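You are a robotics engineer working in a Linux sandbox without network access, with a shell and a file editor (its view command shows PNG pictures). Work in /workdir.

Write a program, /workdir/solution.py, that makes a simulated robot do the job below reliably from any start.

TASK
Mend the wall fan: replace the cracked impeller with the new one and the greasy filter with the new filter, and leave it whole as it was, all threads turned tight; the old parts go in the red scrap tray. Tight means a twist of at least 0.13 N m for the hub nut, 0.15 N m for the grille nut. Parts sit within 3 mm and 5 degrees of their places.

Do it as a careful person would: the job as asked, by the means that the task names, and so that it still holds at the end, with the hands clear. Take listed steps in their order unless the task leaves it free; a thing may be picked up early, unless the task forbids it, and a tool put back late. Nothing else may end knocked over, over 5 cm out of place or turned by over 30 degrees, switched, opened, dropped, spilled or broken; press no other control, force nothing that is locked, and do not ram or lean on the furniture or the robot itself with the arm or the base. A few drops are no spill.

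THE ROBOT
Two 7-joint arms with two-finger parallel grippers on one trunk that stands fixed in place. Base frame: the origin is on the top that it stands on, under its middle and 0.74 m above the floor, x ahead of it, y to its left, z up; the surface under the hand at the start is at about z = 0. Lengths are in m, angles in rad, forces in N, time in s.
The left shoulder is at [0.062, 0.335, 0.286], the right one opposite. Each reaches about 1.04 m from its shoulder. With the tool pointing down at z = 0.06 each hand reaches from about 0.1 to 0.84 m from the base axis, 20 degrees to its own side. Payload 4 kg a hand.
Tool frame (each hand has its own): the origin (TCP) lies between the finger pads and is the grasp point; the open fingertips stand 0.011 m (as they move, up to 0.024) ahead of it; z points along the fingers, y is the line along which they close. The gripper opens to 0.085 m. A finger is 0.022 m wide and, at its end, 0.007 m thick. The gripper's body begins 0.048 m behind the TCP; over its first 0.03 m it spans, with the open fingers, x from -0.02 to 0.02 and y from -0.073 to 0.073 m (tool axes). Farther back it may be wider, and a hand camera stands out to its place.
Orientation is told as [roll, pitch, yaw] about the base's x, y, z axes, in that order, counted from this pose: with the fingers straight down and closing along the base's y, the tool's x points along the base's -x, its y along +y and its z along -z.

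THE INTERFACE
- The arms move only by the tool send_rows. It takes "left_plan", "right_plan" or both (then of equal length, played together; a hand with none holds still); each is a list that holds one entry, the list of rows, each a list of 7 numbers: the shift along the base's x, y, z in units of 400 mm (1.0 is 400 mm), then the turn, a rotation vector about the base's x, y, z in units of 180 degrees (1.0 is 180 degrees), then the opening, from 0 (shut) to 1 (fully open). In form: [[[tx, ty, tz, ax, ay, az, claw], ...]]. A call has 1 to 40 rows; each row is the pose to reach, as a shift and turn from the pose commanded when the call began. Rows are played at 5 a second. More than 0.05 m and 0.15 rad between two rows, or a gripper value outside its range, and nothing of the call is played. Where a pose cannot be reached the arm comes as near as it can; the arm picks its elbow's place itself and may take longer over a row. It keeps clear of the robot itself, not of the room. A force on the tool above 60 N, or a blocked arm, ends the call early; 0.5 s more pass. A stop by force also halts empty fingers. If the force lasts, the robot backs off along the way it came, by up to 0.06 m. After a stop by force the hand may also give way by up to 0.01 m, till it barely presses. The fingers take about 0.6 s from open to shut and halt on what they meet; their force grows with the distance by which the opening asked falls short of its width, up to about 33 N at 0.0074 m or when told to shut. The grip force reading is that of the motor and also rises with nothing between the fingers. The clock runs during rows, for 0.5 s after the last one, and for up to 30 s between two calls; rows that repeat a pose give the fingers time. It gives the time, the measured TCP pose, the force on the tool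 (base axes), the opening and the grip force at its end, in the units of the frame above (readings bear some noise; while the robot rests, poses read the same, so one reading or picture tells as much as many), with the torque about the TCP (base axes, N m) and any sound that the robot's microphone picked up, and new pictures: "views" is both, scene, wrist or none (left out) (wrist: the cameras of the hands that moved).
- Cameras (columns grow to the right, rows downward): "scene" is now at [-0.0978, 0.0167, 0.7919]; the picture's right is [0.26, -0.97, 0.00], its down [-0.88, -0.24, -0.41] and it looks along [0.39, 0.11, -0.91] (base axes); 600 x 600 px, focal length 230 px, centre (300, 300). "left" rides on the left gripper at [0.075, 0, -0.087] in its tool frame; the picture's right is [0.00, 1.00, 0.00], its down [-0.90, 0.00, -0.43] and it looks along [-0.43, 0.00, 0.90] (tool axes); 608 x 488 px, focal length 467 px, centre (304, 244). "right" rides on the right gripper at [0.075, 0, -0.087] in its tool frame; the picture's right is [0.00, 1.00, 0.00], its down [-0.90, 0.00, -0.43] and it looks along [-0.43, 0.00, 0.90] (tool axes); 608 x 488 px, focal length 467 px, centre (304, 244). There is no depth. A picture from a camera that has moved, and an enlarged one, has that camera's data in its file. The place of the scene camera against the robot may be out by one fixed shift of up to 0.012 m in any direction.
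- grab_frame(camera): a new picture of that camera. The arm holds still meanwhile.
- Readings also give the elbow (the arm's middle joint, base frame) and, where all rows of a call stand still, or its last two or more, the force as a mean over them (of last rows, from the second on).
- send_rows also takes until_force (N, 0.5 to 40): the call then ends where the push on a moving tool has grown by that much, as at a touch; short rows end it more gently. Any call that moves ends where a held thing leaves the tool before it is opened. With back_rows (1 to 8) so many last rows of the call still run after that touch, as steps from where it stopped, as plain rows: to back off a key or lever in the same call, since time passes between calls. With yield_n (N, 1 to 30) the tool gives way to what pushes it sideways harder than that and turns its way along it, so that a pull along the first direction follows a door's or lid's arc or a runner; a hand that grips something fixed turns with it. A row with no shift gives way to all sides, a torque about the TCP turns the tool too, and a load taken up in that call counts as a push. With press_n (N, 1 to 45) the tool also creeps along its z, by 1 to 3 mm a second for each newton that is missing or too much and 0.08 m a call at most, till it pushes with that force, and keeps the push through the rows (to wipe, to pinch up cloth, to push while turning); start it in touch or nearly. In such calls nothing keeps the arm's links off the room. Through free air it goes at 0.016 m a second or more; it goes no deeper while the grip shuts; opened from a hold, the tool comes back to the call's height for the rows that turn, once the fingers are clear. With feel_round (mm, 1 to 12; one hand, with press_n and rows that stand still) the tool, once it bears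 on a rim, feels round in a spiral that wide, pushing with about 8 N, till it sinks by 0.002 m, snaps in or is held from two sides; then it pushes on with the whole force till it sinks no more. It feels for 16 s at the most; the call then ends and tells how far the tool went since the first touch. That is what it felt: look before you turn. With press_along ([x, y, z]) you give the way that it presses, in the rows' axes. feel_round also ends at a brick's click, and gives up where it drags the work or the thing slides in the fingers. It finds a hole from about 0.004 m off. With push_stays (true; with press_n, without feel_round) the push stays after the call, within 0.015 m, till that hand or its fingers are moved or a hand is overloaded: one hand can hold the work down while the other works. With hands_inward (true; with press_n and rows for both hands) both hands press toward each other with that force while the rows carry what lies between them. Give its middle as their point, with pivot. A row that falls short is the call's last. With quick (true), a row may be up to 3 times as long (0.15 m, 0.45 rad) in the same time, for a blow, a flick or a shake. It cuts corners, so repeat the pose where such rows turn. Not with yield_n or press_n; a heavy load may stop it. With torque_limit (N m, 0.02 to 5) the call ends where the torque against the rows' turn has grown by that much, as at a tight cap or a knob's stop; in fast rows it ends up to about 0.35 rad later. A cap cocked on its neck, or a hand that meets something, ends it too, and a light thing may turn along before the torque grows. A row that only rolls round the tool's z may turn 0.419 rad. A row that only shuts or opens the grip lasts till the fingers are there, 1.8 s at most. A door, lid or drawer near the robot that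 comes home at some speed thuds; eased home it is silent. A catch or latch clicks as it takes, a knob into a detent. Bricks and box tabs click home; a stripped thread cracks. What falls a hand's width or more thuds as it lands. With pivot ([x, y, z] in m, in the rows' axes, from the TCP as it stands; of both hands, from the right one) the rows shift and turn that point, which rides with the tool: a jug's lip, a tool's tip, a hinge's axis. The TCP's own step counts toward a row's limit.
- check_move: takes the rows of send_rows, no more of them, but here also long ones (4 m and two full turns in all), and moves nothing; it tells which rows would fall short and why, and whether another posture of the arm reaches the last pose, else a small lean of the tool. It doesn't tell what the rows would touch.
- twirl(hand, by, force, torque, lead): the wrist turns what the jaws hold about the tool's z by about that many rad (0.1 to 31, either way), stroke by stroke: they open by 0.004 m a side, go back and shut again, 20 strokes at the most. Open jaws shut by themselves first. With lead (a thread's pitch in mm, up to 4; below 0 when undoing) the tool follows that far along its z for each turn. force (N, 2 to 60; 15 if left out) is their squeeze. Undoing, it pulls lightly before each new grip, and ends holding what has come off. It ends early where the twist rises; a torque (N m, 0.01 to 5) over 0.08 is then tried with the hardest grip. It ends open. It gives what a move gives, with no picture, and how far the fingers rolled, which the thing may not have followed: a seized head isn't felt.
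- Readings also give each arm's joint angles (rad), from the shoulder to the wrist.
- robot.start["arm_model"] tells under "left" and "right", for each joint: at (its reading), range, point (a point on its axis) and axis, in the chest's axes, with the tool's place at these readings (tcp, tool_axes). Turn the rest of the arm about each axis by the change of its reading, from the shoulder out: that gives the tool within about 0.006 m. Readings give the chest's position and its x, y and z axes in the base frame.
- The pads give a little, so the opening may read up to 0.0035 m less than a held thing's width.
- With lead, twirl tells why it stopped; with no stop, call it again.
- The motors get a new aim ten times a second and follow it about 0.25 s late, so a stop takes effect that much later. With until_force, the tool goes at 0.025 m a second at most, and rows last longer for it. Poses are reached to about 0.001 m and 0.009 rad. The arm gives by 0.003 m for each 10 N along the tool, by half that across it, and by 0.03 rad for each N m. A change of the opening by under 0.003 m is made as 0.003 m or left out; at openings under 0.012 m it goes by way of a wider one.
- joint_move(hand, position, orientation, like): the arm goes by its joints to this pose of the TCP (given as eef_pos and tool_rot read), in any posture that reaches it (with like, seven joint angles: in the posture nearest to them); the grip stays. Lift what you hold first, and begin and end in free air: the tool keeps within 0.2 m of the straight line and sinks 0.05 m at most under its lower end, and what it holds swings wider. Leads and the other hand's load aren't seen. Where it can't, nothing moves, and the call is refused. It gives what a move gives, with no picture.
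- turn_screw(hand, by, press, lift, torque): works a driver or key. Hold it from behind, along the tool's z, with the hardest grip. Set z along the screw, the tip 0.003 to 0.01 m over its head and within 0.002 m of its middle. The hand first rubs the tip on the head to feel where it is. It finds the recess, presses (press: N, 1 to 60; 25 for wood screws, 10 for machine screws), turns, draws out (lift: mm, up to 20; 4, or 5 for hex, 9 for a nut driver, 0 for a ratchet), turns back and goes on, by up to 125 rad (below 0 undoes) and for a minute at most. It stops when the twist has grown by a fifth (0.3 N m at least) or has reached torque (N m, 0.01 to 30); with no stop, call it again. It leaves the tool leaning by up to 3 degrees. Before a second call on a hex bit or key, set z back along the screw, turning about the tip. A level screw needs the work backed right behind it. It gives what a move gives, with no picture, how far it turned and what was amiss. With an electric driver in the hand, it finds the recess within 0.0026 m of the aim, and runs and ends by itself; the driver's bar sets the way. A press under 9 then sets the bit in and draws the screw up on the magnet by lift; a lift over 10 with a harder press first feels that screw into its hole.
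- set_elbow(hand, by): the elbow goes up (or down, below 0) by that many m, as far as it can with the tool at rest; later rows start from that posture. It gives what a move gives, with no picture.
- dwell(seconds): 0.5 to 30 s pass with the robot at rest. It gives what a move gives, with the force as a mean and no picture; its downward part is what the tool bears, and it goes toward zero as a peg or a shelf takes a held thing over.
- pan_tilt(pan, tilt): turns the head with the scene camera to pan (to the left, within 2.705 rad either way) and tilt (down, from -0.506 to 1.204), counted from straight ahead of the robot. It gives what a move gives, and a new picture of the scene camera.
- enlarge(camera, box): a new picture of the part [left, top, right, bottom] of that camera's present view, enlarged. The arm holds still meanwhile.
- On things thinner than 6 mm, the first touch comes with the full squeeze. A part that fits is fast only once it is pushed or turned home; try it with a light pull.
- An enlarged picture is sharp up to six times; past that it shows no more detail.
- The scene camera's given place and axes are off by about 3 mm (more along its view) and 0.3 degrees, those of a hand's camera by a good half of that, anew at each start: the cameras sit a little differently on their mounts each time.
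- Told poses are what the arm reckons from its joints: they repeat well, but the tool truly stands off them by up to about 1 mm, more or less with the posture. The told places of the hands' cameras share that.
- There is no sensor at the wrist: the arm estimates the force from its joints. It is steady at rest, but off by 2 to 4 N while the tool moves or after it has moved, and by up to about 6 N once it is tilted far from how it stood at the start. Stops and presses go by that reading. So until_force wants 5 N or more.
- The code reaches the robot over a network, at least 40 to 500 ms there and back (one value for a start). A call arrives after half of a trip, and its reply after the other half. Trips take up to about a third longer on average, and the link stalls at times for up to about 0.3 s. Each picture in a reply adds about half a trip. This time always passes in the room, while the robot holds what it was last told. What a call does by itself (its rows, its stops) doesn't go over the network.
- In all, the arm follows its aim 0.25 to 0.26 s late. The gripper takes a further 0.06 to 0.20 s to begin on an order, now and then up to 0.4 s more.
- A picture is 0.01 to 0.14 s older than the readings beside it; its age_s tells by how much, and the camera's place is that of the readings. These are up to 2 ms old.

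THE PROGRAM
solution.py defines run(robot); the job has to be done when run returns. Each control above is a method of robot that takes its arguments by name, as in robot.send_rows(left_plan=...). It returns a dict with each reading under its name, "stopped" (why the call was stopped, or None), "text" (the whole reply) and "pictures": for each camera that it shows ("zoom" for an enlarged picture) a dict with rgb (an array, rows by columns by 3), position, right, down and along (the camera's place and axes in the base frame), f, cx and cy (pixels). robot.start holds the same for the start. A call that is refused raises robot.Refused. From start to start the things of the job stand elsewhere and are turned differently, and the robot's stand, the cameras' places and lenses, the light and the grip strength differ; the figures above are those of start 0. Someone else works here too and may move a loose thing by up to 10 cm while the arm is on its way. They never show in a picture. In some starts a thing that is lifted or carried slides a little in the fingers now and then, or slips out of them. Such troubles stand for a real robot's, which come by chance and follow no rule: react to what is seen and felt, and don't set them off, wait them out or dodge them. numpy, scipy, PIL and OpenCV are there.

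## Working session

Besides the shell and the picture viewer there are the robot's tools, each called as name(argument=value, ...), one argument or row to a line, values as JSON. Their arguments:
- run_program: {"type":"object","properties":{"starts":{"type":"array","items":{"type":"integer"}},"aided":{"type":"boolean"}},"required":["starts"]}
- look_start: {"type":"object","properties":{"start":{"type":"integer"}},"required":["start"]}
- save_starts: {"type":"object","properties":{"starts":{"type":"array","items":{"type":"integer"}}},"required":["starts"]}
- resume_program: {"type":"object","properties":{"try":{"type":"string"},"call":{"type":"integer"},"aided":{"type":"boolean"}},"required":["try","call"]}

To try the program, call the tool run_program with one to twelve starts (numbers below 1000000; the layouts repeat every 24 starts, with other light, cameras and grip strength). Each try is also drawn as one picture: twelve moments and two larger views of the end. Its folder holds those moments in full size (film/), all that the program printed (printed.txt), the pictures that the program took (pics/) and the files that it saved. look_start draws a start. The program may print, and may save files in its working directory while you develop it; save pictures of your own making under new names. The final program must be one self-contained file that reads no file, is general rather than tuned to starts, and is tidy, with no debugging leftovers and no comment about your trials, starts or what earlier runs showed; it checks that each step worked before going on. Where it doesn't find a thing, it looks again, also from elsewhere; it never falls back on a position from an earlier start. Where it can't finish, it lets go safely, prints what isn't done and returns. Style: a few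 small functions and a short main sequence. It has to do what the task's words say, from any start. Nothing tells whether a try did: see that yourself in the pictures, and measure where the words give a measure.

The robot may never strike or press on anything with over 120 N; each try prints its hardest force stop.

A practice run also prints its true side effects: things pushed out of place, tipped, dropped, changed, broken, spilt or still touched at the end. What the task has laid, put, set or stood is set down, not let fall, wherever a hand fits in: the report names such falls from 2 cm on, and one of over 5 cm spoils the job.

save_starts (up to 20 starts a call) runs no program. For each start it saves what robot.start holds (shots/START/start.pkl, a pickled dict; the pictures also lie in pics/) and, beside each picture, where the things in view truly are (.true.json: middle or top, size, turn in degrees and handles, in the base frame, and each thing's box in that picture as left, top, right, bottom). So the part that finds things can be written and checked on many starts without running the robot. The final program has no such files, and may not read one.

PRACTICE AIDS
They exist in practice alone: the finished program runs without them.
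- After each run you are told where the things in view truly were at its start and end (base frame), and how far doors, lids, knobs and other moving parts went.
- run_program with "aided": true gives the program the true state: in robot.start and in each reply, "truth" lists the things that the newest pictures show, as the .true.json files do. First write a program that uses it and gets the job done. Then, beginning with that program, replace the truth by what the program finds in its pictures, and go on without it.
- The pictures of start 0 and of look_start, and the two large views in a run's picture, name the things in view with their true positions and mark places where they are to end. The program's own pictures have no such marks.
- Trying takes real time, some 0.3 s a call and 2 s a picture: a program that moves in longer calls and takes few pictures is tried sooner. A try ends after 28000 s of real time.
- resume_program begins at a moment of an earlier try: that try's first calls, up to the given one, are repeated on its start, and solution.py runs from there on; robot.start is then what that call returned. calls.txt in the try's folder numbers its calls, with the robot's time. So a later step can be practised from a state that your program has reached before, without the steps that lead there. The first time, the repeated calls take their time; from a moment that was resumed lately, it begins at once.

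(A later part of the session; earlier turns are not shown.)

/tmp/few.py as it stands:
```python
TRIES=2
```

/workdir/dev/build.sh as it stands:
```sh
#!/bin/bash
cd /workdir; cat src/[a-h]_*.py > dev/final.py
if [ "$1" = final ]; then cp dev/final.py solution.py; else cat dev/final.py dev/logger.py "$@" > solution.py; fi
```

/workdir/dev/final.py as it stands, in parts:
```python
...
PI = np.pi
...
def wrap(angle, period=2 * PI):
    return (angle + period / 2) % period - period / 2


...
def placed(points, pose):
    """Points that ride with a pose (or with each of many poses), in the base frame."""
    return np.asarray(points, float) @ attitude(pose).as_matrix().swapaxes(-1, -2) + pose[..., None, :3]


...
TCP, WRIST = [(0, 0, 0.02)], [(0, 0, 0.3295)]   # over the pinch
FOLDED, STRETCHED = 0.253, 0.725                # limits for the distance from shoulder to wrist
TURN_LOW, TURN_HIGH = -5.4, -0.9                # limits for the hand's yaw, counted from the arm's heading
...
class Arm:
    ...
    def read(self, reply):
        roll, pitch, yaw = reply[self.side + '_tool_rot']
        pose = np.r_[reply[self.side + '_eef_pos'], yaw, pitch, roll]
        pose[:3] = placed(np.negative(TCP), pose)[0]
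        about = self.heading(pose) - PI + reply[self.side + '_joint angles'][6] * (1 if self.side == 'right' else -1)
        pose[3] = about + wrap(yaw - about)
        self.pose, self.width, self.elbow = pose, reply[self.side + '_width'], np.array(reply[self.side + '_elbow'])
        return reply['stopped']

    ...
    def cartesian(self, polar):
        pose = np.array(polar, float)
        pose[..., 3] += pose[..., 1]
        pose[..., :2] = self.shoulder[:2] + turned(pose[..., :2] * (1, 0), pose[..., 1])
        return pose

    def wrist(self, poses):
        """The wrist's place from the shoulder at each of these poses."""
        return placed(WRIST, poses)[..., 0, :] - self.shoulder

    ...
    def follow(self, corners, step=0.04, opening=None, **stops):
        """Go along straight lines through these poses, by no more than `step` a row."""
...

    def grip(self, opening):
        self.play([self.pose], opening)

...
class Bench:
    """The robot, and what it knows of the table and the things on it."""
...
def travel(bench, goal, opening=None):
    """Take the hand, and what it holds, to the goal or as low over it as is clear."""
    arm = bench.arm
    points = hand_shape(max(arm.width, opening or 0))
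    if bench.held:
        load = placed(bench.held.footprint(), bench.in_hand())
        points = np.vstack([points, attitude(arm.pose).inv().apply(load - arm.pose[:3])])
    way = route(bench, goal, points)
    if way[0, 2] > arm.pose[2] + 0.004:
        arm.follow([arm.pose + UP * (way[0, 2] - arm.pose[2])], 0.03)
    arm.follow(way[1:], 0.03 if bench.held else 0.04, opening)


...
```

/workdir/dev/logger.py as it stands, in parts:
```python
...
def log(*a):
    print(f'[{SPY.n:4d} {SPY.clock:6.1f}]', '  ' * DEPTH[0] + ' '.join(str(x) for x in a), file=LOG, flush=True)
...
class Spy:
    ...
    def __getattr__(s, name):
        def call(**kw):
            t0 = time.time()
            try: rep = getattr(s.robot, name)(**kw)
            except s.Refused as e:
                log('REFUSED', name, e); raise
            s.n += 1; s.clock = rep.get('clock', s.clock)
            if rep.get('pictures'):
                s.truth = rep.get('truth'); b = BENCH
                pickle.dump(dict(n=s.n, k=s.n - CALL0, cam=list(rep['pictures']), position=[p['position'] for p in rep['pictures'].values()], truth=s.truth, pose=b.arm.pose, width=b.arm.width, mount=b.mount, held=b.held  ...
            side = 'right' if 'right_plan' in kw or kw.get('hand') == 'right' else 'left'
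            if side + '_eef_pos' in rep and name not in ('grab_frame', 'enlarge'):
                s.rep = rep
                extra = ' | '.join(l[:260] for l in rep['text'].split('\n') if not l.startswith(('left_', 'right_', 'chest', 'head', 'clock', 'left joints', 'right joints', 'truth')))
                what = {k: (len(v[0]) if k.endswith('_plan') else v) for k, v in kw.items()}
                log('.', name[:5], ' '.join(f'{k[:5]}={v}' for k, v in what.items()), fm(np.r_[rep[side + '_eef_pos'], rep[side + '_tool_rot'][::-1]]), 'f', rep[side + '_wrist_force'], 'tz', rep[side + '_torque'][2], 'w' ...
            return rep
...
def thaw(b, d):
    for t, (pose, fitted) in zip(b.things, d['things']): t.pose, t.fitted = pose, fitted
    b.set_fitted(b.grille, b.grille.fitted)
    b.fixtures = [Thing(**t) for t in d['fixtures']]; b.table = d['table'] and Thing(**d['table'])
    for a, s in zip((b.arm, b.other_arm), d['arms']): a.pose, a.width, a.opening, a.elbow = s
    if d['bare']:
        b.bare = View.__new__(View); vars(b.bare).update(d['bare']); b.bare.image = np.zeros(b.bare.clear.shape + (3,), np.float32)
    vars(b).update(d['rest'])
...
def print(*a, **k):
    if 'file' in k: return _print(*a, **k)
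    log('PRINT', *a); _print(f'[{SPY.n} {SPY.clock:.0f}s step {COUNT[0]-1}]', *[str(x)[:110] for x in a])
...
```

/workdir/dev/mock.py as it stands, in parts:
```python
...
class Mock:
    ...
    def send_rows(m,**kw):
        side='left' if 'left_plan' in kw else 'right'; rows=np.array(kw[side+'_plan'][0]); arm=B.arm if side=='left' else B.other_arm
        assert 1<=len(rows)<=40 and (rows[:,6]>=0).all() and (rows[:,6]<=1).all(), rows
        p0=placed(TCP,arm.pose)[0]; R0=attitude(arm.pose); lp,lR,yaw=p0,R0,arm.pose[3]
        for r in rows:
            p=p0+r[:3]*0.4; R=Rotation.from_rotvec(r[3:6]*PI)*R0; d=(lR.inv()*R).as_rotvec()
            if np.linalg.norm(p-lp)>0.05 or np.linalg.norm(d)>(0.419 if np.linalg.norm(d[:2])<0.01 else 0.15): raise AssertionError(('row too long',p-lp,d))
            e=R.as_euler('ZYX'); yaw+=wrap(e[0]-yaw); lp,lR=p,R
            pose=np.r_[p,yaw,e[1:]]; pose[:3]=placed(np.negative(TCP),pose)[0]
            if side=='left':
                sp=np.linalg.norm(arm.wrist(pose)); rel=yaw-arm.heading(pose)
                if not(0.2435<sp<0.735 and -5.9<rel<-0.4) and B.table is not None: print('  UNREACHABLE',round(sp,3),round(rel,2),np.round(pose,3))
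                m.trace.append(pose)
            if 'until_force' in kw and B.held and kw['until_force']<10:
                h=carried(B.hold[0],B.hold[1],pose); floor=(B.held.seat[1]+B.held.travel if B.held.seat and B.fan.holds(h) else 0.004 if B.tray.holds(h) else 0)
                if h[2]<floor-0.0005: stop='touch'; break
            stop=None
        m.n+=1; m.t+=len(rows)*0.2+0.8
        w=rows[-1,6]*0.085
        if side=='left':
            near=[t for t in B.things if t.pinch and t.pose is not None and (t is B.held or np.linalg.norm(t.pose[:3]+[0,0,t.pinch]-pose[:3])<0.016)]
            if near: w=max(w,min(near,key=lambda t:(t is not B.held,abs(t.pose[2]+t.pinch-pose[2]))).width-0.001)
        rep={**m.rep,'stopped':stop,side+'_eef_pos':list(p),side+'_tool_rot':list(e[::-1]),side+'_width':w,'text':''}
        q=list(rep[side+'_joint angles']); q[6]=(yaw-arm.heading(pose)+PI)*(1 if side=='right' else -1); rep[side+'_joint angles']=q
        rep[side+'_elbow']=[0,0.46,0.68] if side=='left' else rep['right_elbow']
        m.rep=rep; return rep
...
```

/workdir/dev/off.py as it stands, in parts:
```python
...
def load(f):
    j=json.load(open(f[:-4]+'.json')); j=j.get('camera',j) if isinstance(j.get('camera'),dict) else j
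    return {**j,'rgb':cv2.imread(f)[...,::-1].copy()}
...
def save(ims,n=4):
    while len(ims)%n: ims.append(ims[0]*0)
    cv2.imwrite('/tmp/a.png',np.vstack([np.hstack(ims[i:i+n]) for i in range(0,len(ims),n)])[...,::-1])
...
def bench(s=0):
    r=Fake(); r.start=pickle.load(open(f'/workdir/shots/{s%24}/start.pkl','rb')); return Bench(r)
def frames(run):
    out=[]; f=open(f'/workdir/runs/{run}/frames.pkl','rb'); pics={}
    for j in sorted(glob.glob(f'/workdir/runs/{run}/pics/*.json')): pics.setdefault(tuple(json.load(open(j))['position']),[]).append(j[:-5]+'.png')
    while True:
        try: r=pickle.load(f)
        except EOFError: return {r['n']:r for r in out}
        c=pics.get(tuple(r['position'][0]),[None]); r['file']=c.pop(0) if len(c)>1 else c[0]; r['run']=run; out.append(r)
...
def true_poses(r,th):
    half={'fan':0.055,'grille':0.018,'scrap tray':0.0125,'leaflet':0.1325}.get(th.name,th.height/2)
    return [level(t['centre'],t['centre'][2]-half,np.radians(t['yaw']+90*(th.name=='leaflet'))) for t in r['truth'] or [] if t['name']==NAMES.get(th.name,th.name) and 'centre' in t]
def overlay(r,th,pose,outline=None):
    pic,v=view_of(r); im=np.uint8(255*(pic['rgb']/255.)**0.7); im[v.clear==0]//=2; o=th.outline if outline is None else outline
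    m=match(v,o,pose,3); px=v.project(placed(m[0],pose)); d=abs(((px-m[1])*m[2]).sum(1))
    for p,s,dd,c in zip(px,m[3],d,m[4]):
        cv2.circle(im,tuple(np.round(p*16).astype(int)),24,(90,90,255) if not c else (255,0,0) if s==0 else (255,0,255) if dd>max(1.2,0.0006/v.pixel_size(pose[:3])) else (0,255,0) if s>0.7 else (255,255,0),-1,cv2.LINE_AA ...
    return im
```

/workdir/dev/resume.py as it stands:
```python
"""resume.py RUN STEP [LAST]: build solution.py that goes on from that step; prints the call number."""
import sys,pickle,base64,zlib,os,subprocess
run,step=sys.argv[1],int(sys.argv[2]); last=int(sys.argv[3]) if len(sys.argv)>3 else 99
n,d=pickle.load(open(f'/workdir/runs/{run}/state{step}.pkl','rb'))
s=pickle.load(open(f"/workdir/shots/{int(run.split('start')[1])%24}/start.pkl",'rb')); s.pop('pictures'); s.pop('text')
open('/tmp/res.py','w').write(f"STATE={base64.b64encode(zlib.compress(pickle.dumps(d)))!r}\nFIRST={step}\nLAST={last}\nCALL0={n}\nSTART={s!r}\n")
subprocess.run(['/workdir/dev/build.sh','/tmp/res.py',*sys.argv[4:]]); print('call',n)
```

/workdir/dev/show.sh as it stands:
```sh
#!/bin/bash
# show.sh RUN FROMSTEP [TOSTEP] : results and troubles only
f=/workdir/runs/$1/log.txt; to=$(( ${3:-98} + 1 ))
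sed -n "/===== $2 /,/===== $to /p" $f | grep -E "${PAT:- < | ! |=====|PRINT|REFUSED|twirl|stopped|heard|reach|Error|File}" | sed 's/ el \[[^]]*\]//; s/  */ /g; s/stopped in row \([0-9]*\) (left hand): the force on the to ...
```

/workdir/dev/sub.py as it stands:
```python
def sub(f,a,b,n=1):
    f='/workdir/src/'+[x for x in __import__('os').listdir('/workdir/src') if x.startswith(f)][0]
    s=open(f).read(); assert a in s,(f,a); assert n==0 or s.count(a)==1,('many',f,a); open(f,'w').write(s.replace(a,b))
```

```bash
cd /workdir; sed -i "s/'el', np.round(rep\[side + '_elbow'\], 2), extra/'el', np.round(rep[side + '_joint angles'], 2), extra/" dev/logger.py; cat > /tmp/x.py <<'E'
def canon(arm, pose):
    w = arm.wrist(pose); d = np.linalg.norm(w); a, b = 0.4208, 0.3143
    q4 = np.arccos(np.clip((d*d - a*a - b*b) / (2*a*b), -1, 1)); q2 = np.arccos(w[2]/d) - np.arctan2(b*np.sin(q4), a + b*np.cos(q4))
    h = np.arctan2(w[1], w[0]); return np.array([-h, q2, 0, q4, 0, PI - q2 - q4, -(pose[3] - h + PI)])
def _run(robot):
    global BENCH
    b = BENCH = Bench(robot); a = b.arm
    def fix():
        t = placed(TCP, a.pose)[0]; like = canon(a, a.pose); log('like', np.round(like, 2))
        a.read(robot.joint_move(hand='left', position=t.tolist(), orientation=a.pose[:2:-1].tolist(), like=like.tolist()))
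    a.read(robot.dwell(seconds=0.5))
    a.follow([a.cartesian([0.3, -0.6, 0.28, -PI, 0, 0])])
    a.read(robot.set_elbow(hand='left', by=0.3))
    fix()
    for h in (0.2, 1.0, 1.8, 1.0, 0.2, -0.6): a.follow([a.cartesian([0.3, h, 0.28, -PI, 0, 0])])
    fix()
    for r, z in ((0.3, 0.15), (0.22, 0.2)):
        a.follow([a.cartesian([r, -0.6, z, -PI, 0, 0])])
        for h in (0.2, 1.0): a.follow([a.cartesian([r, hh, z, -PI, 0, 0]) for hh in (h - 0.4, h)])
        fix()
        for t in (-5.4, -0.9, -PI): a.follow([a.cartesian([r, 1.0, z, t, 0, 0])])
        a.read(robot.set_elbow(hand='left', by=0.3))
        p = a.cartesian([r, -0.6, z, -PI, 0, 0]); a.read(robot.joint_move(hand='left', position=placed(TCP, p)[0].tolist(), orientation=p[:2:-1].tolist(), like=canon(a, p).tolist()))
E
python3 dev/resume.py 021_start0 7 99 /tmp/x.py
```

```text
call 148
```

resume_program(
  try="021_start0",
  call=148,
)

```text
start 0: the program ran to its end; ended at 476 s after 29 calls; force stops 0; side effects: none; picture: runs/022_start0/film.png
truly, at the start (base frame, m): fan housing middle [0.141, 0.17, 0.055], turned -90.0 degrees; new impeller middle [0.252, -0.064, 0.012], turned -11.0 degrees; new filter middle [0.376, -0.226, 0.011], turned 70.0 degrees; fan grille middle [0.141, 0.17, 0.097], turned -90.0 degrees; grille nut middle [0.141, 0.244, 0.107], turned -90.0 degrees; grille nut middle [0.14, 0.096, 0.107], turned -90.0 degrees; greasy filter middle [0.141, 0.17, 0.083], turned -90.0 degrees; red scrap tray top [0.26, 0.44, 0.004], turned -90.0 degrees; red scrap tray middle [0.26, 0.44, 0.013], turned -90.0 degrees; leaflet middle [0.545, 0.185, 0.133], turned -89.0 degrees
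truly, at the end (base frame, m): fan housing middle [0.258, 0.109, 0.055], turned -90.0 degrees; new impeller middle [0.252, -0.064, 0.012], turned -11.0 degrees; new filter middle [0.376, -0.226, 0.011], turned 70.0 degrees; fan grille middle [0.483, 0.535, 0.018], turned 0.0 degrees; hub nut middle [0.258, 0.109, 0.061], turned -90.0 degrees; grille nut middle [0.243, -0.223, 0.008], turned 64.0 degrees; grille nut middle [0.382, -0.086, 0.008], turned -98.0 degrees; cracked impeller middle [0.258, 0.109, 0.04], turned -90.0 degrees; greasy filter middle [0.26, 0.504, 0.015], turned 0.0 degrees; red scrap tray top [0.26, 0.44, 0.004], turned -90.0 degrees; red scrap tray middle [0.26, 0.44, 0.013], turned -90.0 degrees; leaflet middle [0.545, 0.185, 0.133], turned -89.0 degrees
```

```bash
cd /workdir; sed 's/  */ /g; s/ f \[.*w [0-9.]*//' runs/022_start0/log.txt | cut -c1-220
```

```text
[ 149 381.8] . dwell secon=0.5 (277.9 448.9 259.5 | -2.660 0.002 0.004) el [ 1.59 0.19 2.33 2.13 -0.15 1.15 0.33] 
[ 150 385.2] . send_ left_=9 (310.3 167.1 299.9 | 2.546 0.002 0.002) el [ 2.01 0.39 1.91 1.92 -0.38 1.37 0.59] 
[ 151 386.9] . set_e hand=left by=0.3 (310.1 167.2 299.8 | 2.546 0.002 0.002)
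[ 151 386.9] like [0.59 0. 0. 1.89 0. 1.26 0. ]
[ 152 392.6] . joint hand=left posit=[0.3101, 0.1672, 0.29979999999999996] orien=[0.002, 0.002, -3.737185307179586] like=[0.5936160633441312, 0.00037343260122391086, 0.0, 1.8855095376263709, 0.0, 1.2557096833621983, 0.00
[ 153 395.4] . send_ left_=7 (355.4 393.2 299.3 | -2.942 -0.002 0.002) el [ 0.48 -0.01 0.7 1.9 0.01 1.25 0.02] 
[ 154 397.6] . send_ left_=7 (223.2 588.1 300.1 | -2.138 0.003 0.002) el [ 0.14 -0.03 1.15 1.9 0.03 1.25 -0. ] 
[ 155 400.5] . send_ left_=7 (-4.6 627.5 299.8 | -1.346 0.002 -0.002) el [-0.15 -0.24 1.42 1.9 0.25 1.28 -0.31] 
[ 156 403.4] . send_ left_=7 (223.4 587.8 300.0 | -2.140 0.000 -0.002) el [ 0.18 -0.03 1.18 1.9 0.03 1.26 -0. ] 
[ 157 406.3] . send_ left_=7 (356.5 396.4 300.5 | -2.946 0.002 0.002) el [ 0.5 -0.01 0.73 1.89 0.01 1.26 0.03] 
[ 158 409.2] . send_ left_=7 (310.5 165.8 299.7 | 2.545 -0.004 0.000) el [ 0.85 -0. 0.27 1.89 0. 1.26 0.02] 
[ 158 409.2] like [ 0.6 0.01 0. 1.88 0. 1.26 -0. ]
[ 159 411.8] . joint hand=left posit=[0.3105, 0.1658, 0.2997] orien=[0.0, -0.004, -3.738185307179586] like=[0.5987845281519616, 0.007511401037482601, 0.0, 1.8786707415767971, 0.0, 1.2554105109755136, -0.00219187456216873
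[ 160 413.3] . send_ left_=4 (310.1 166.4 169.7 | 2.545 0.000 0.000) el [ 0.8 0.18 0.26 2.18 -0.06 0.79 0.09] 
[ 161 416.2] . send_ left_=7 (356.4 394.3 170.3 | -2.944 -0.002 0.002) el [ 0.32 0.2 0.63 2.17 -0.17 0.82 0.22] 
[ 162 418.4] . send_ left_=7 (223.2 587.7 170.1 | -2.138 0.002 -0.002) el [-0.24 0.25 0.92 2.18 -0.27 0.83 0.33] 
[ 162 418.4] like [-1. 0.18 0. 2.17 0. 0.79 -0. ]
[ 163 422.4] . joint hand=left posit=[0.2232, 0.5877, 0.1701] orien=[-0.002, 0.002, -2.138] like=[-1.000636206445005, 0.1785851268844728, 0.0, 2.16938717266238, 0.0, 0.7936203540429405, -0.0029564471447880436] (223.2 587
[ 164 426.8] . send_ left_=18 (223.9 587.8 170.1 | 1.883 0.003 0.000) el [-1.33 0.22 -0.37 2.14 0.1 0.8 2.15] 
[ 165 434.5] . send_ left_=35 (224.3 587.4 170.0 | 0.101 0.000 0.004) el [-0.67 0.19 0.39 2.16 -0.1 0.8 -2.12] 
[ 166 438.8] . send_ left_=18 (224.3 588.0 169.6 | -2.147 -0.002 -0.007) el [-0.95 0.19 0.06 2.15 -0.01 0.8 0.02] 
[ 167 439.9] . set_e hand=left by=0.3 (224.3 588.0 169.6 | -2.145 -0.002 -0.007)
[ 168 444.8] . joint hand=left posit=[0.3097006844729035, 0.16590725798148945, 0.16999999999999998] orien=[0.0, 0.0, -3.741592653589793] like=[0.5999999999999999, 0.18121571876854525, 0.0, 2.1663134688382018, 0.0, 0.7940
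[ 169 446.1] . send_ left_=3 (243.3 212.0 219.6 | 2.543 0.002 0.003) el [ 0.57 -0.1 0.01 2.26 -0. 0.98 0.04] 
[ 170 448.4] . send_ left_=7 (277.6 378.5 220.4 | -2.944 -0.002 0.004) el [ 0.19 -0.11 0.38 2.26 0.04 0.98 -0.03] 
[ 171 450.7] . send_ left_=7 (180.9 520.7 220.2 | -2.140 0.002 0.000) el [-0.19 -0.14 0.74 2.27 0.12 0.98 -0.15] 
[ 171 450.7] like [-1. -0.1 0. 2.26 0. 0.98 -0. ]
[ 172 453.8] . joint hand=left posit=[0.1809, 0.5207, 0.2202] orien=[0.0, 0.002, -2.1400000000000006] like=[-1.0009304618006651, -0.09885905350245705, 0.0, 2.25996847525821, 0.0, 0.9804832318340404, -0.000662191789127408
[ 173 458.1] . send_ left_=18 (181.2 520.0 219.7 | 1.882 0.000 0.002) el [-0.74 -0.09 0.24 2.26 0.03 0.98 2.23] 
[ 174 465.9] . send_ left_=35 (180.8 520.4 219.6 | 0.105 -0.005 0.002) el [-1.11 -0.09 -0.09 2.25 -0.01 0.97 -2.22] 
[ 175 470.2] . send_ left_=18 (181.3 520.3 219.8 | -2.144 0.003 -0.004) el [-0.9 -0.09 0.1 2.25 0.01 0.97 -0.01] 
[ 176 471.2] . set_e hand=left by=0.3 (181.3 520.3 219.8 | -2.142 0.003 -0.004)
[ 177 476.0] . joint hand=left posit=[0.24367383528012926, 0.21107865585309227, 0.22] orien=[0.0, 0.0, -3.741592653589793] like=[0.5999999999999999, -0.09743748890120141, 0.0, 2.2595353221596084, 0.0, 0.9794948203313862,
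```

```bash
cd /workdir; grep joint runs/022_start0/log.txt | sed 's/.*\] (/(/; s/ f \[.*w [0-9.]*//' | cut -c1-200; cat > /tmp/t.py <<'E'
exec(open('/workdir/dev/off.py').read())
m=pickle.load(open('shots/0/start.pkl','rb'))['arm_model']['left']
def fk(q):
    p=np.array(m['tcp'])
    for k in range(6,-1,-1): p=np.array(m['point'][k])+Rotation.from_rotvec(np.array(m['axis'][k])*(q[k]-m['at'][k])).apply(p-m['point'][k])
    return p
for a,b in (([-0.24,0.25,0.92,2.18,-0.27,0.83,0.33],[-1,0.18,0,2.17,0,0.79,0]),([2.01,0.39,1.91,1.92,-0.38,1.37,0.59],[0.59,0,0,1.89,0,1.26,0]),([-0.19,-0.14,0.74,2.27,0.12,0.98,-0.15],[-1,-0.1,0,2.26,0,0.98,0]),([-1.33,0.22,-0.37,2.14,0.1,0.8,2.15],[-1,0.18,0,2.17,0,0.79,2.25])):
    a,b=np.array(a),np.array(b); print(np.round(1000*(fk((a+b)/2)-(fk(a)+fk(b))/2),1))
E
python3 /tmp/t.py
```

```text
(310.6 167.9 300.5 | 2.548 0.002 0.002) el [ 0.9  -0.01  0.33  1.9   0.    1.25  0.02] 
(310.4 165.6 299.6 | 2.543 -0.004 0.000) el [ 0.85 -0.    0.27  1.89  0.    1.26  0.02] 
(223.2 587.7 170.1 | -2.138 -0.002 -0.002) el [-0.99  0.19  0.02  2.15 -0.    0.8   0.01] 
(309.4 165.6 170.0 | 2.543 0.000 -0.004) el [0.59 0.18 0.01 2.17 0.   0.79 0.02] 
(180.7 521.2 220.9 | -2.142 0.004 -0.002) el [-0.96 -0.09  0.04  2.25  0.01  0.98  0.  ] 
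(243.9 210.9 220.0 | 2.542 0.002 -0.002) el [ 0.54 -0.1  -0.03  2.26 -0.    0.98  0.04] 
[-3.5 -3.6 -6.6]
[ -2.1  10.3 -40.6]
[-0.8  1.   2.5]
[-0.7 -0.4 -1. ]
```

```bash
cd /workdir; python3 - <<'E'
import sys; sys.path.insert(0,'dev')
from sub import sub
sub('d',"""        about = self.heading(pose) - PI + reply[self.side + '_joint angles'][6] * (1 if self.side == 'right' else -1)
""","""        self.joints = reply[self.side + '_joint angles']
        about = self.heading(pose) - PI + self.joints[6] * (1 if self.side == 'right' else -1)
""")
sub('d',"""    def grip(self, opening):""","""    def straighten(self):
        \"\"\"Bring the elbow back into the arm's upright plane; it lags behind as the hand goes round the shoulder.\"\"\"
        if abs(self.joints[2]) > 0.35:
            (x, y, z), bend = self.wrist(self.pose), self.joints[3]
            heading, tilt = np.arctan2(y, x), np.arctan2(np.hypot(x, y), z) - np.arctan2(np.sin(bend), UPPER_ARM + np.cos(bend))
            like = [-heading, tilt, 0, bend, 0, PI - tilt - bend, heading - PI - self.pose[3]]
            self.read(self.robot.joint_move(hand=self.side, position=placed(TCP, self.pose)[0].tolist(),
                                            orientation=wrap(self.pose[:2:-1]).tolist(), like=np.array(like).tolist()))

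    def grip(self, opening):""")
sub('d',"""FOLDED, STRETCHED""","""UPPER_ARM = 1.34                                # in lengths of the forearm
FOLDED, STRETCHED""")
sub('g',"""    arm.follow(way[1:], 0.03 if bench.held else 0.04, opening)
""","""    for leg in np.array_split(way[1:], 1 + int(np.ptp(arm.heading(way)) / 1.1)):
        arm.follow(leg, 0.03 if bench.held else 0.04, opening)
        arm.straighten()
""")
s=open('dev/mock.py').read().replace("q=list(rep[side+'_joint angles']);","q=list(rep[side+'_joint angles']); q[2]=0;"); open('dev/mock.py','w').write(s)
s=open('dev/logger.py').read().replace("what = {k: (len(v[0]) if k.endswith('_plan') else v) for k, v in kw.items()}","what = {k: (len(v[0]) if k.endswith('_plan') else v) for k, v in kw.items() if k not in ('position', 'orientation', 'like', 'hand')}").replace("a.pose, a.width, a.opening, a.elbow = s","a.pose, a.width, a.opening, a.elbow = s[:4]"); open('dev/logger.py','w').write(s)
E
dev/build.sh /tmp/few.py; python3 dev/mock.py 0 6 | cut -c1-80
```

```text
start 0 The fan is mended.
   calls 409 t 872 cpu 10 moved [ 0.14  0.17  0.   -1.57  0.    0.  ]
start 6 The fan is mended.
   calls 423 t 895 cpu 11 moved [ 0.26  0.21  0.   -2.97  0.    0.  ]
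```

run_program(
  starts=[0,6,15,20],
  aided=true,
)

```text
start 0: the program ran to its end; ended at 749 s after 294 calls; force stops 0; side effects: none; picture: runs/023_start0/film.png
truly, at the start (base frame, m): fan housing middle [0.141, 0.17, 0.055], turned -90.0 degrees; new impeller middle [0.252, -0.064, 0.012], turned -11.0 degrees; new filter middle [0.376, -0.226, 0.011], turned 70.0 degrees; fan grille middle [0.141, 0.17, 0.097], turned -90.0 degrees; grille nut middle [0.141, 0.244, 0.107], turned -90.0 degrees; grille nut middle [0.14, 0.096, 0.107], turned -90.0 degrees; greasy filter middle [0.141, 0.17, 0.083], turned -90.0 degrees; red scrap tray top [0.26, 0.44, 0.004], turned -90.0 degrees; red scrap tray middle [0.26, 0.44, 0.013], turned -90.0 degrees; leaflet middle [0.545, 0.185, 0.133], turned -89.0 degrees
truly, at the end (base frame, m): fan housing middle [0.257, 0.11, 0.055], turned -90.0 degrees; new impeller middle [0.252, -0.064, 0.012], turned -11.0 degrees; new filter middle [0.376, -0.226, 0.011], turned 70.0 degrees; fan grille middle [0.482, 0.535, 0.018], turned 0.0 degrees; hub nut middle [0.141, -0.145, 0.009], turned 131.0 degrees; grille nut middle [0.244, -0.225, 0.008], turned 45.0 degrees; grille nut middle [0.362, -0.065, 0.008], turned -116.0 degrees; cracked impeller middle [0.258, 0.109, 0.04], turned -90.0 degrees; greasy filter middle [0.259, 0.503, 0.015], turned 0.0 degrees; red scrap tray top [0.26, 0.44, 0.004], turned -90.0 degrees
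[248 646s step 8] Trouble: the cracked impeller is nowhere to be seen
[290 740s step 8] Trouble: the cracked impeller is nowhere to be seen
[294 748s step 9] Not done: scrap the cracked impeller; fit the new impeller; tighten the hub nut; fit the new filter; fit the g

start 6: the program ran to its end; ended at 874 s after 301 calls; force stops 0; side effects: none; picture: runs/023_start6/film.png
truly, at the start (base frame, m): fan housing middle [0.263, 0.208, 0.055], turned -170.0 degrees; new impeller middle [-0.093, 0.104, 0.012], turned 46.0 degrees; new filter middle [0.123, -0.135, 0.011], turned 30.0 degrees; fan grille middle [0.263, 0.208, 0.097], turned -170.0 degrees; grille nut middle [0.336, 0.221, 0.107], turned -170.0 degrees; grille nut middle [0.19, 0.195, 0.107], turned -170.0 degrees; greasy filter middle [0.263, 0.208, 0.083], turned -170.0 degrees; red scrap tray top [0.495, 0.41, 0.004], turned -135.0 degrees; leaflet middle [0.468, 0.023, 0.133], turned -127.0 degrees; red scrap tray middle [0.495, 0.41, 0.013], turned -135.0 degrees
truly, at the end (base frame, m): fan housing middle [0.286, 0.2, 0.055], turned -139.0 degrees; new impeller middle [-0.093, 0.104, 0.012], turned 46.0 degrees; new filter middle [0.123, -0.135, 0.011], turned 30.0 degrees; fan grille middle [0.66, 0.295, 0.018], turned -135.0 degrees; hub nut middle [0.139, 0.075, 0.009], turned 72.0 degrees; grille nut middle [0.181, 0.014, 0.008], turned -21.0 degrees; grille nut middle [0.301, 0.456, 0.008], turned -91.0 degrees; cracked impeller middle [0.285, 0.2, 0.04], turned -139.0 degrees; greasy filter middle [0.451, 0.364, 0.015], turned -135.0 degrees; red scrap tray top [0.495, 0.41, 0.004], turned -135.0 degrees
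[246 729s step 8] Trouble: the cracked impeller is nowhere to be seen
[248 731s step 8] Trouble: the arm fell short of a pose
[290 842s step 8] Trouble: the cracked impeller is nowhere to be seen
[292 845s step 8] Trouble: the arm fell short of a pose
[301 874s step 9] Not done: scrap the cracked impeller; fit the new impeller; tighten the hub nut; fit the new filter; fit the g

start 15: the program ran to its end; ended at 512 s after 261 calls; force stops 0; side effects: none; picture: runs/023_start15/film.png
truly, at the start (base frame, m): fan housing middle [0.301, 0.288, 0.055], turned -95.0 degrees; new impeller middle [0.162, -0.027, 0.012], turned -98.0 degrees; new filter middle [0.079, 0.143, 0.011], turned 70.0 degrees; fan grille middle [0.301, 0.288, 0.097], turned -95.0 degrees; grille nut middle [0.308, 0.362, 0.107], turned -95.0 degrees; grille nut middle [0.295, 0.214, 0.107], turned -95.0 degrees; greasy filter middle [0.301, 0.288, 0.083], turned -95.0 degrees; red scrap tray top [0.566, 0.481, 0.004], turned -135.0 degrees; leaflet middle [0.574, 0.13, 0.133], turned -146.0 degrees; red scrap tray middle [0.566, 0.481, 0.013], turned -135.0 degrees
truly, at the end (base frame, m): fan housing middle [0.314, 0.276, 0.055], turned -95.0 degrees; new impeller middle [0.162, -0.027, 0.012], turned -98.0 degrees; new filter middle [0.079, 0.143, 0.011], turned 70.0 degrees; fan grille middle [0.3, -0.144, 0.018], turned -135.0 degrees; hub nut middle [0.314, 0.276, 0.061], turned -95.0 degrees; grille nut middle [0.221, 0.076, 0.008], turned -1.0 degrees; grille nut middle [0.319, 0.497, 0.008], turned 134.0 degrees; cracked impeller middle [0.314, 0.275, 0.04], turned -95.0 degrees; greasy filter middle [0.521, 0.435, 0.015], turned -45.0 degrees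; red scrap tray top [0.566, 0.481, 0.004], turned -135.0 degrees
[209 438s step 7] Trouble: the fingers did not get round the hub nut
[253 496s step 7] Trouble: the fingers did not get round the hub nut
[261 512s step 8] Not done: take off the hub nut; scrap the cracked impeller; fit the new impeller; tighten the hub nut; fit the

start 20: the program ran to its end; ended at 755 s after 322 calls; force stops 0; side effects: none; picture: runs/023_start20/film.png
truly, at the start (base frame, m): fan housing middle [0.167, 0.147, 0.055], turned -59.0 degrees; new impeller middle [0.052, -0.127, 0.012], turned 66.0 degrees; new filter middle [0.346, -0.229, 0.011], turned 38.0 degrees; fan grille middle [0.167, 0.147, 0.097], turned -59.0 degrees; grille nut middle [0.128, 0.211, 0.107], turned -59.0 degrees; grille nut middle [0.206, 0.084, 0.107], turned -59.0 degrees; greasy filter middle [0.167, 0.147, 0.083], turned -59.0 degrees; red scrap tray top [0.26, 0.44, 0.004], turned -90.0 degrees; leaflet middle [0.525, 0.171, 0.133], turned -88.0 degrees; red scrap tray middle [0.26, 0.44, 0.013], turned -90.0 degrees
truly, at the end (base frame, m): fan housing middle [0.212, 0.049, 0.055], turned -59.0 degrees; new impeller middle [0.052, -0.127, 0.012], turned 66.0 degrees; new filter middle [0.346, -0.229, 0.011], turned 38.0 degrees; fan grille middle [0.48, 0.537, 0.018], turned 0.0 degrees; hub nut middle [0.28, -0.104, 0.009], turned -169.0 degrees; grille nut middle [0.16, -0.184, 0.008], turned -47.0 degrees; grille nut middle [0.32, 0.216, 0.008], turned 4.0 degrees; cracked impeller middle [0.213, 0.048, 0.04], turned -59.0 degrees; greasy filter middle [0.26, 0.504, 0.015], turned 90.0 degrees; red scrap tray top [0.26, 0.44, 0.004], turned -90.0 degrees
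[72 187s step 3] Trouble: the arm fell short of a pose
[276 664s step 8] Trouble: the cracked impeller is nowhere to be seen
[317 745s step 8] Trouble: the cracked impeller is nowhere to be seen
[322 754s step 9] Not done: scrap the cracked impeller; fit the new impeller; tighten the hub nut; fit the new filter; fit the g
```

```bash
cd /workdir; dev/show.sh 023_start0 8 | grep impeller | head -5; dev/show.sh 023_start15 7 | grep "hub nut" | head -4; grep -h "out of reach" runs/023_*/log.txt | sed 's/  */ /g; s/ f \[.*w [0-9.]*//; s/left hand out of reach, approached as far as the arm can//' | cut -c1-230;  cat > /tmp/t.py <<'E'
exec(open('/workdir/dev/off.py').read())
b=bench(); ims=[]
import re
for run,th,step in (('023_start0',b.old_impeller,'spot cracked'),('023_start20',b.old_impeller,'spot cracked'),('023_start15',b.hub_nut,'hub nut z0.052 r0.005'),):
    F=frames(run); n=[int(l[1:5]) for l in open(f'runs/{run}/log.txt') if step in l][0]
    r=F[n]; ims.append(overlay(r,th,true_poses(r,th)[0]))
save(ims,3)
E
python3 /tmp/t.py
```

```text
[ 206 552.5] ===== 8 scrap cracked impeller
[ 214 571.4] < spot cracked impeller z0.028 r0.006 [0.23] None
[ 216 575.5] < spot cracked impeller z0.028 r0.006 [0.37] None
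[ 218 581.5] < spot cracked impeller z0.028 r0.006 [0.37] None
[ 220 585.5] < spot cracked impeller z0.028 r0.006 [0.35] None
[ 166 375.5] ===== 7 take_off hub nut
[ 169 384.1] < spot hub nut z0.052 r0.006 [0.9] (314.4 275.0 51.3 | 1.478) ERR (0.4 -1.0 -0.7) yaw -0.0 tilt 0
[ 173 390.7] < spot hub nut z0.051 r0.005 [0.59] None
[ 176 393.4] < spot hub nut z0.052 r0.006 [0.92] (314.5 275.1 51.2 | 1.479) ERR (0.5 -0.9 -0.8) yaw -0.0 tilt 0
[ 72 186.7] . send_ left_=35 (181.4 -84.6 166.0 | -0.611 -0.003 -0.003): the arm would meet the robot's body; short by 0.01 m and 0.0 rad)
[ 246 728.7] . send_ left_=8 (-300.0 -106.6 279.8 | 0.888 0.004 0.005): the arm would meet the robot's body; short by 0.012 m and 0.017 rad)
[ 248 730.9] . send_ left_=1 (-299.9 -106.5 282.4 | 0.888 0.004 0.005): the arm would meet the robot's body; short by 0.017 m and 0.0 rad)
[ 290 842.0] . send_ left_=8 (-299.1 -105.3 280.5 | 0.885 0.000 0.000): the arm would meet the robot's body; short by 0.012 m and 0.017 rad)
[ 292 844.7] . send_ left_=1 (-299.1 -105.5 280.9 | 0.885 0.000 0.002): the arm would meet the robot's body; short by 0.019 m and 0.0 rad)Traceback (most recent call last):
  File "/tmp/t.py", line 5, in <module>
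    F=frames(run); n=[int(l[1:5]) for l in open(f'runs/{run}/log.txt') if step in l][0]
                     ~~~~~~~~~~~~~~~~~~~~~~~~~~~~~~~~~~~~~~~~~~~~~~~~~~~~~~~~~~~~~~~^^^
IndexError: list index out of range
```

View /tmp/a.png

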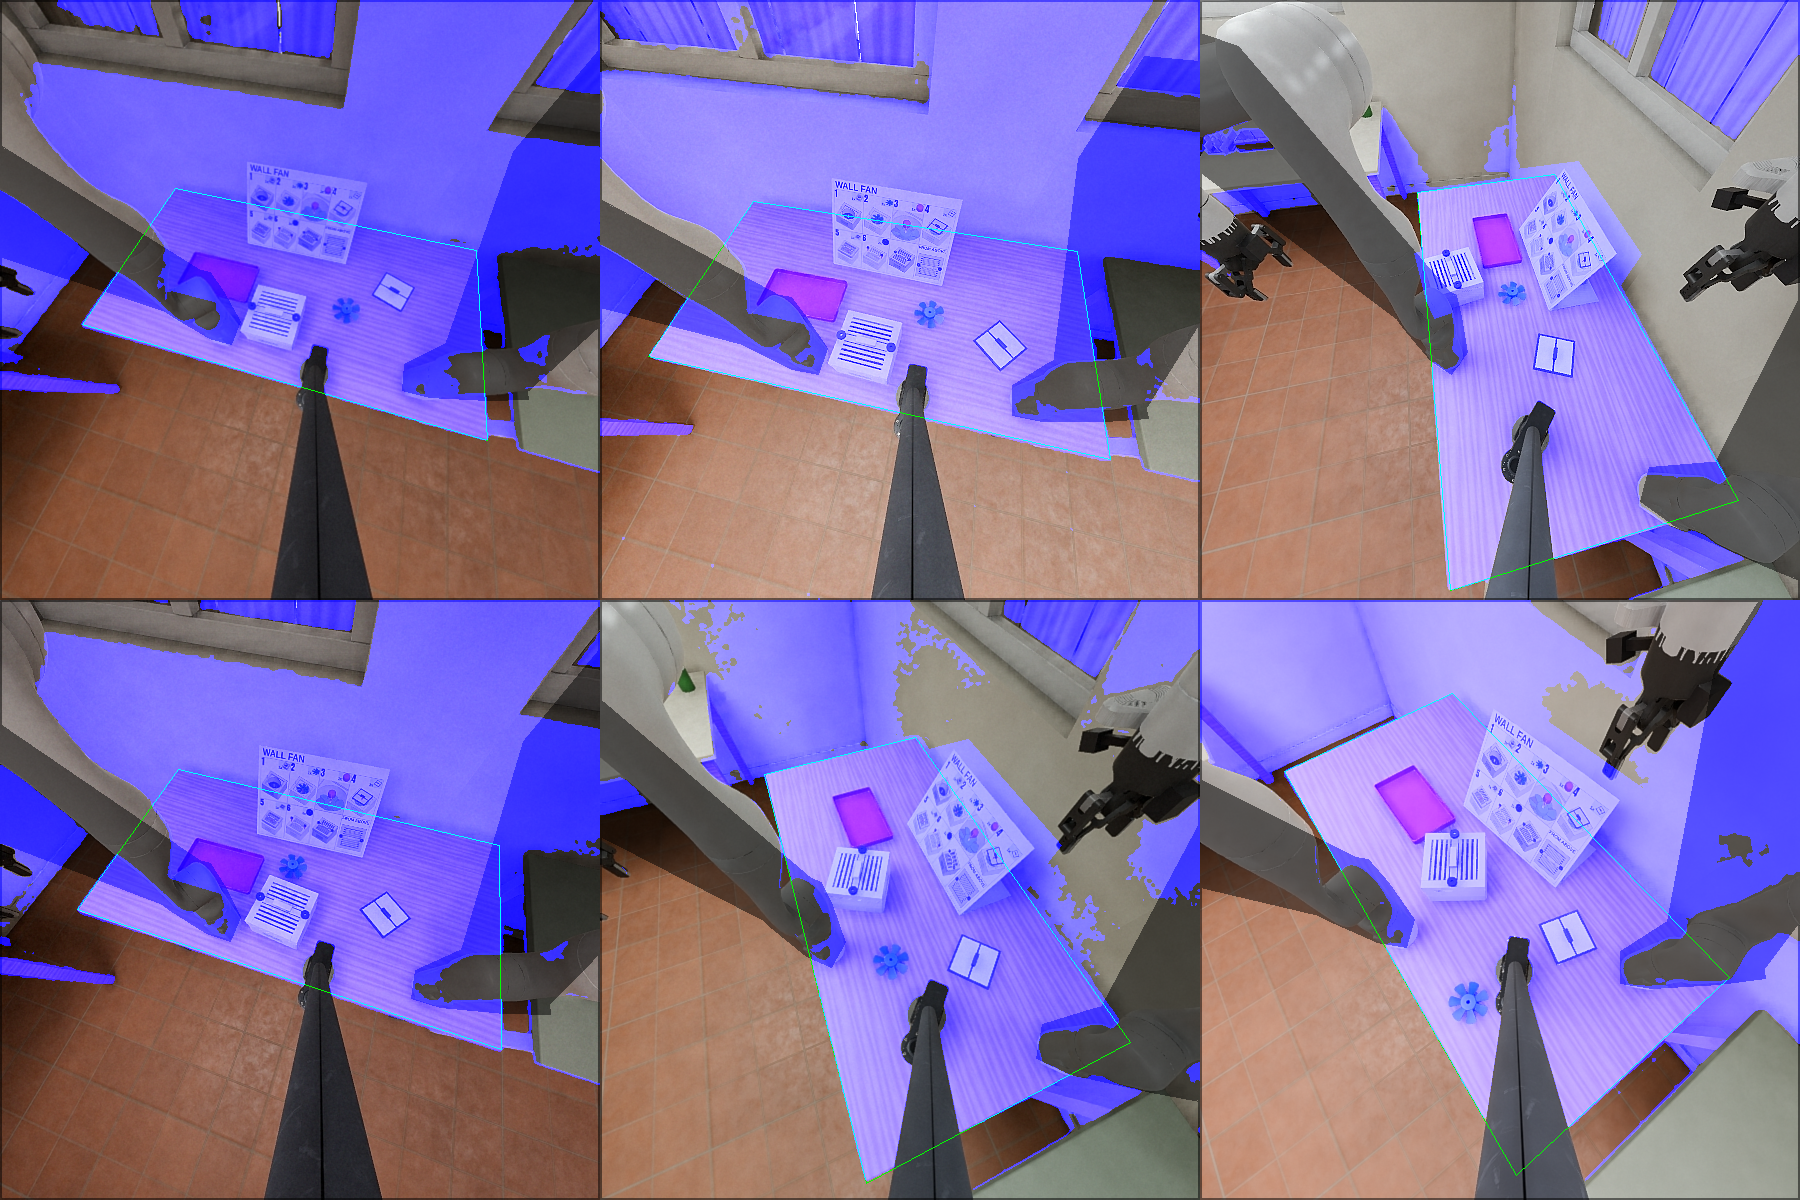

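```bash
cd /workdir; sed -i "s/hub nut z0.052 r0.005/hub nut z0.051 r0.005/" /tmp/t.py; python3 /tmp/t.py && python3 -c "
import cv2; im=cv2.imread('/tmp/a.png'); import numpy as np
cv2.imwrite('/tmp/a.png',cv2.resize(np.hstack([im[40:400,608*k+130:608*k+480] for k in range(3)]),None,fx=1.5,fy=1.5))"; grep -B7 -A1 "^\[  72" runs/023_start20/log.txt | sed 's/  */ /g; s/ f \[.*w [0-9.]*//' | cut -c1-200
```

```text
[ 68 182.0] . send_ left_=1 (172.5 112.6 136.9 | -0.424 -0.003 -0.004) el [ 2.24 0.43 1.52 2.41 -0.62 0.81 -2.99] 
[ 69 182.0] < measure_hold grille nut [0.93, 0.93] (172.3 111.9 109.8 | -1.024 0.000 0.000) ERR (0.3 -1.1 -0.2) yaw -0.0 tilt 0 off (0.0 -0.6 -7.1) 0.0s
[ 69 182.0] > lift 
[ 70 183.5] . send_ left_=3 until=20 (172.6 112.6 149.2 | -0.424 -0.003 -0.004) el [ 2.31 0.48 1.65 2.38 -0.63 0.9 -2.93] 
[ 70 183.5] > set_down 
[ 70 183.5] > travel (159.4 -184.9 22.1 | -4.209 -0.003 -0.004)
[ 71 184.7] . send_ left_=1 (172.6 112.6 167.5 | -0.424 -0.003 -0.004) el [ 2.38 0.52 1.78 2.35 -0.61 1. -2.92] 
[ 72 186.7] . send_ left_=35 (181.4 -84.6 166.0 | -0.611 -0.003 -0.003): the arm would meet the robot's body; short by 0.01 m and 0.0 rad)
[ 72 186.7] ! travel Trouble('the arm fell short of a pose')
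[ 72 186.7] ! set_down Trouble('the arm fell short of a pose')
[ 72 186.7] PRINT Trouble: the arm fell short of a pose
[ 72 186.7] > let_go 
[ 72 186.7] > lift 
[ 73 187.9] . send_ left_=3 until=20 (181.1 -83.5 178.2 | -0.611 -0.005 -0.003) el [ 2.08 0.75 1.34 1.79 -0.77 1.25 -3.06] 
```

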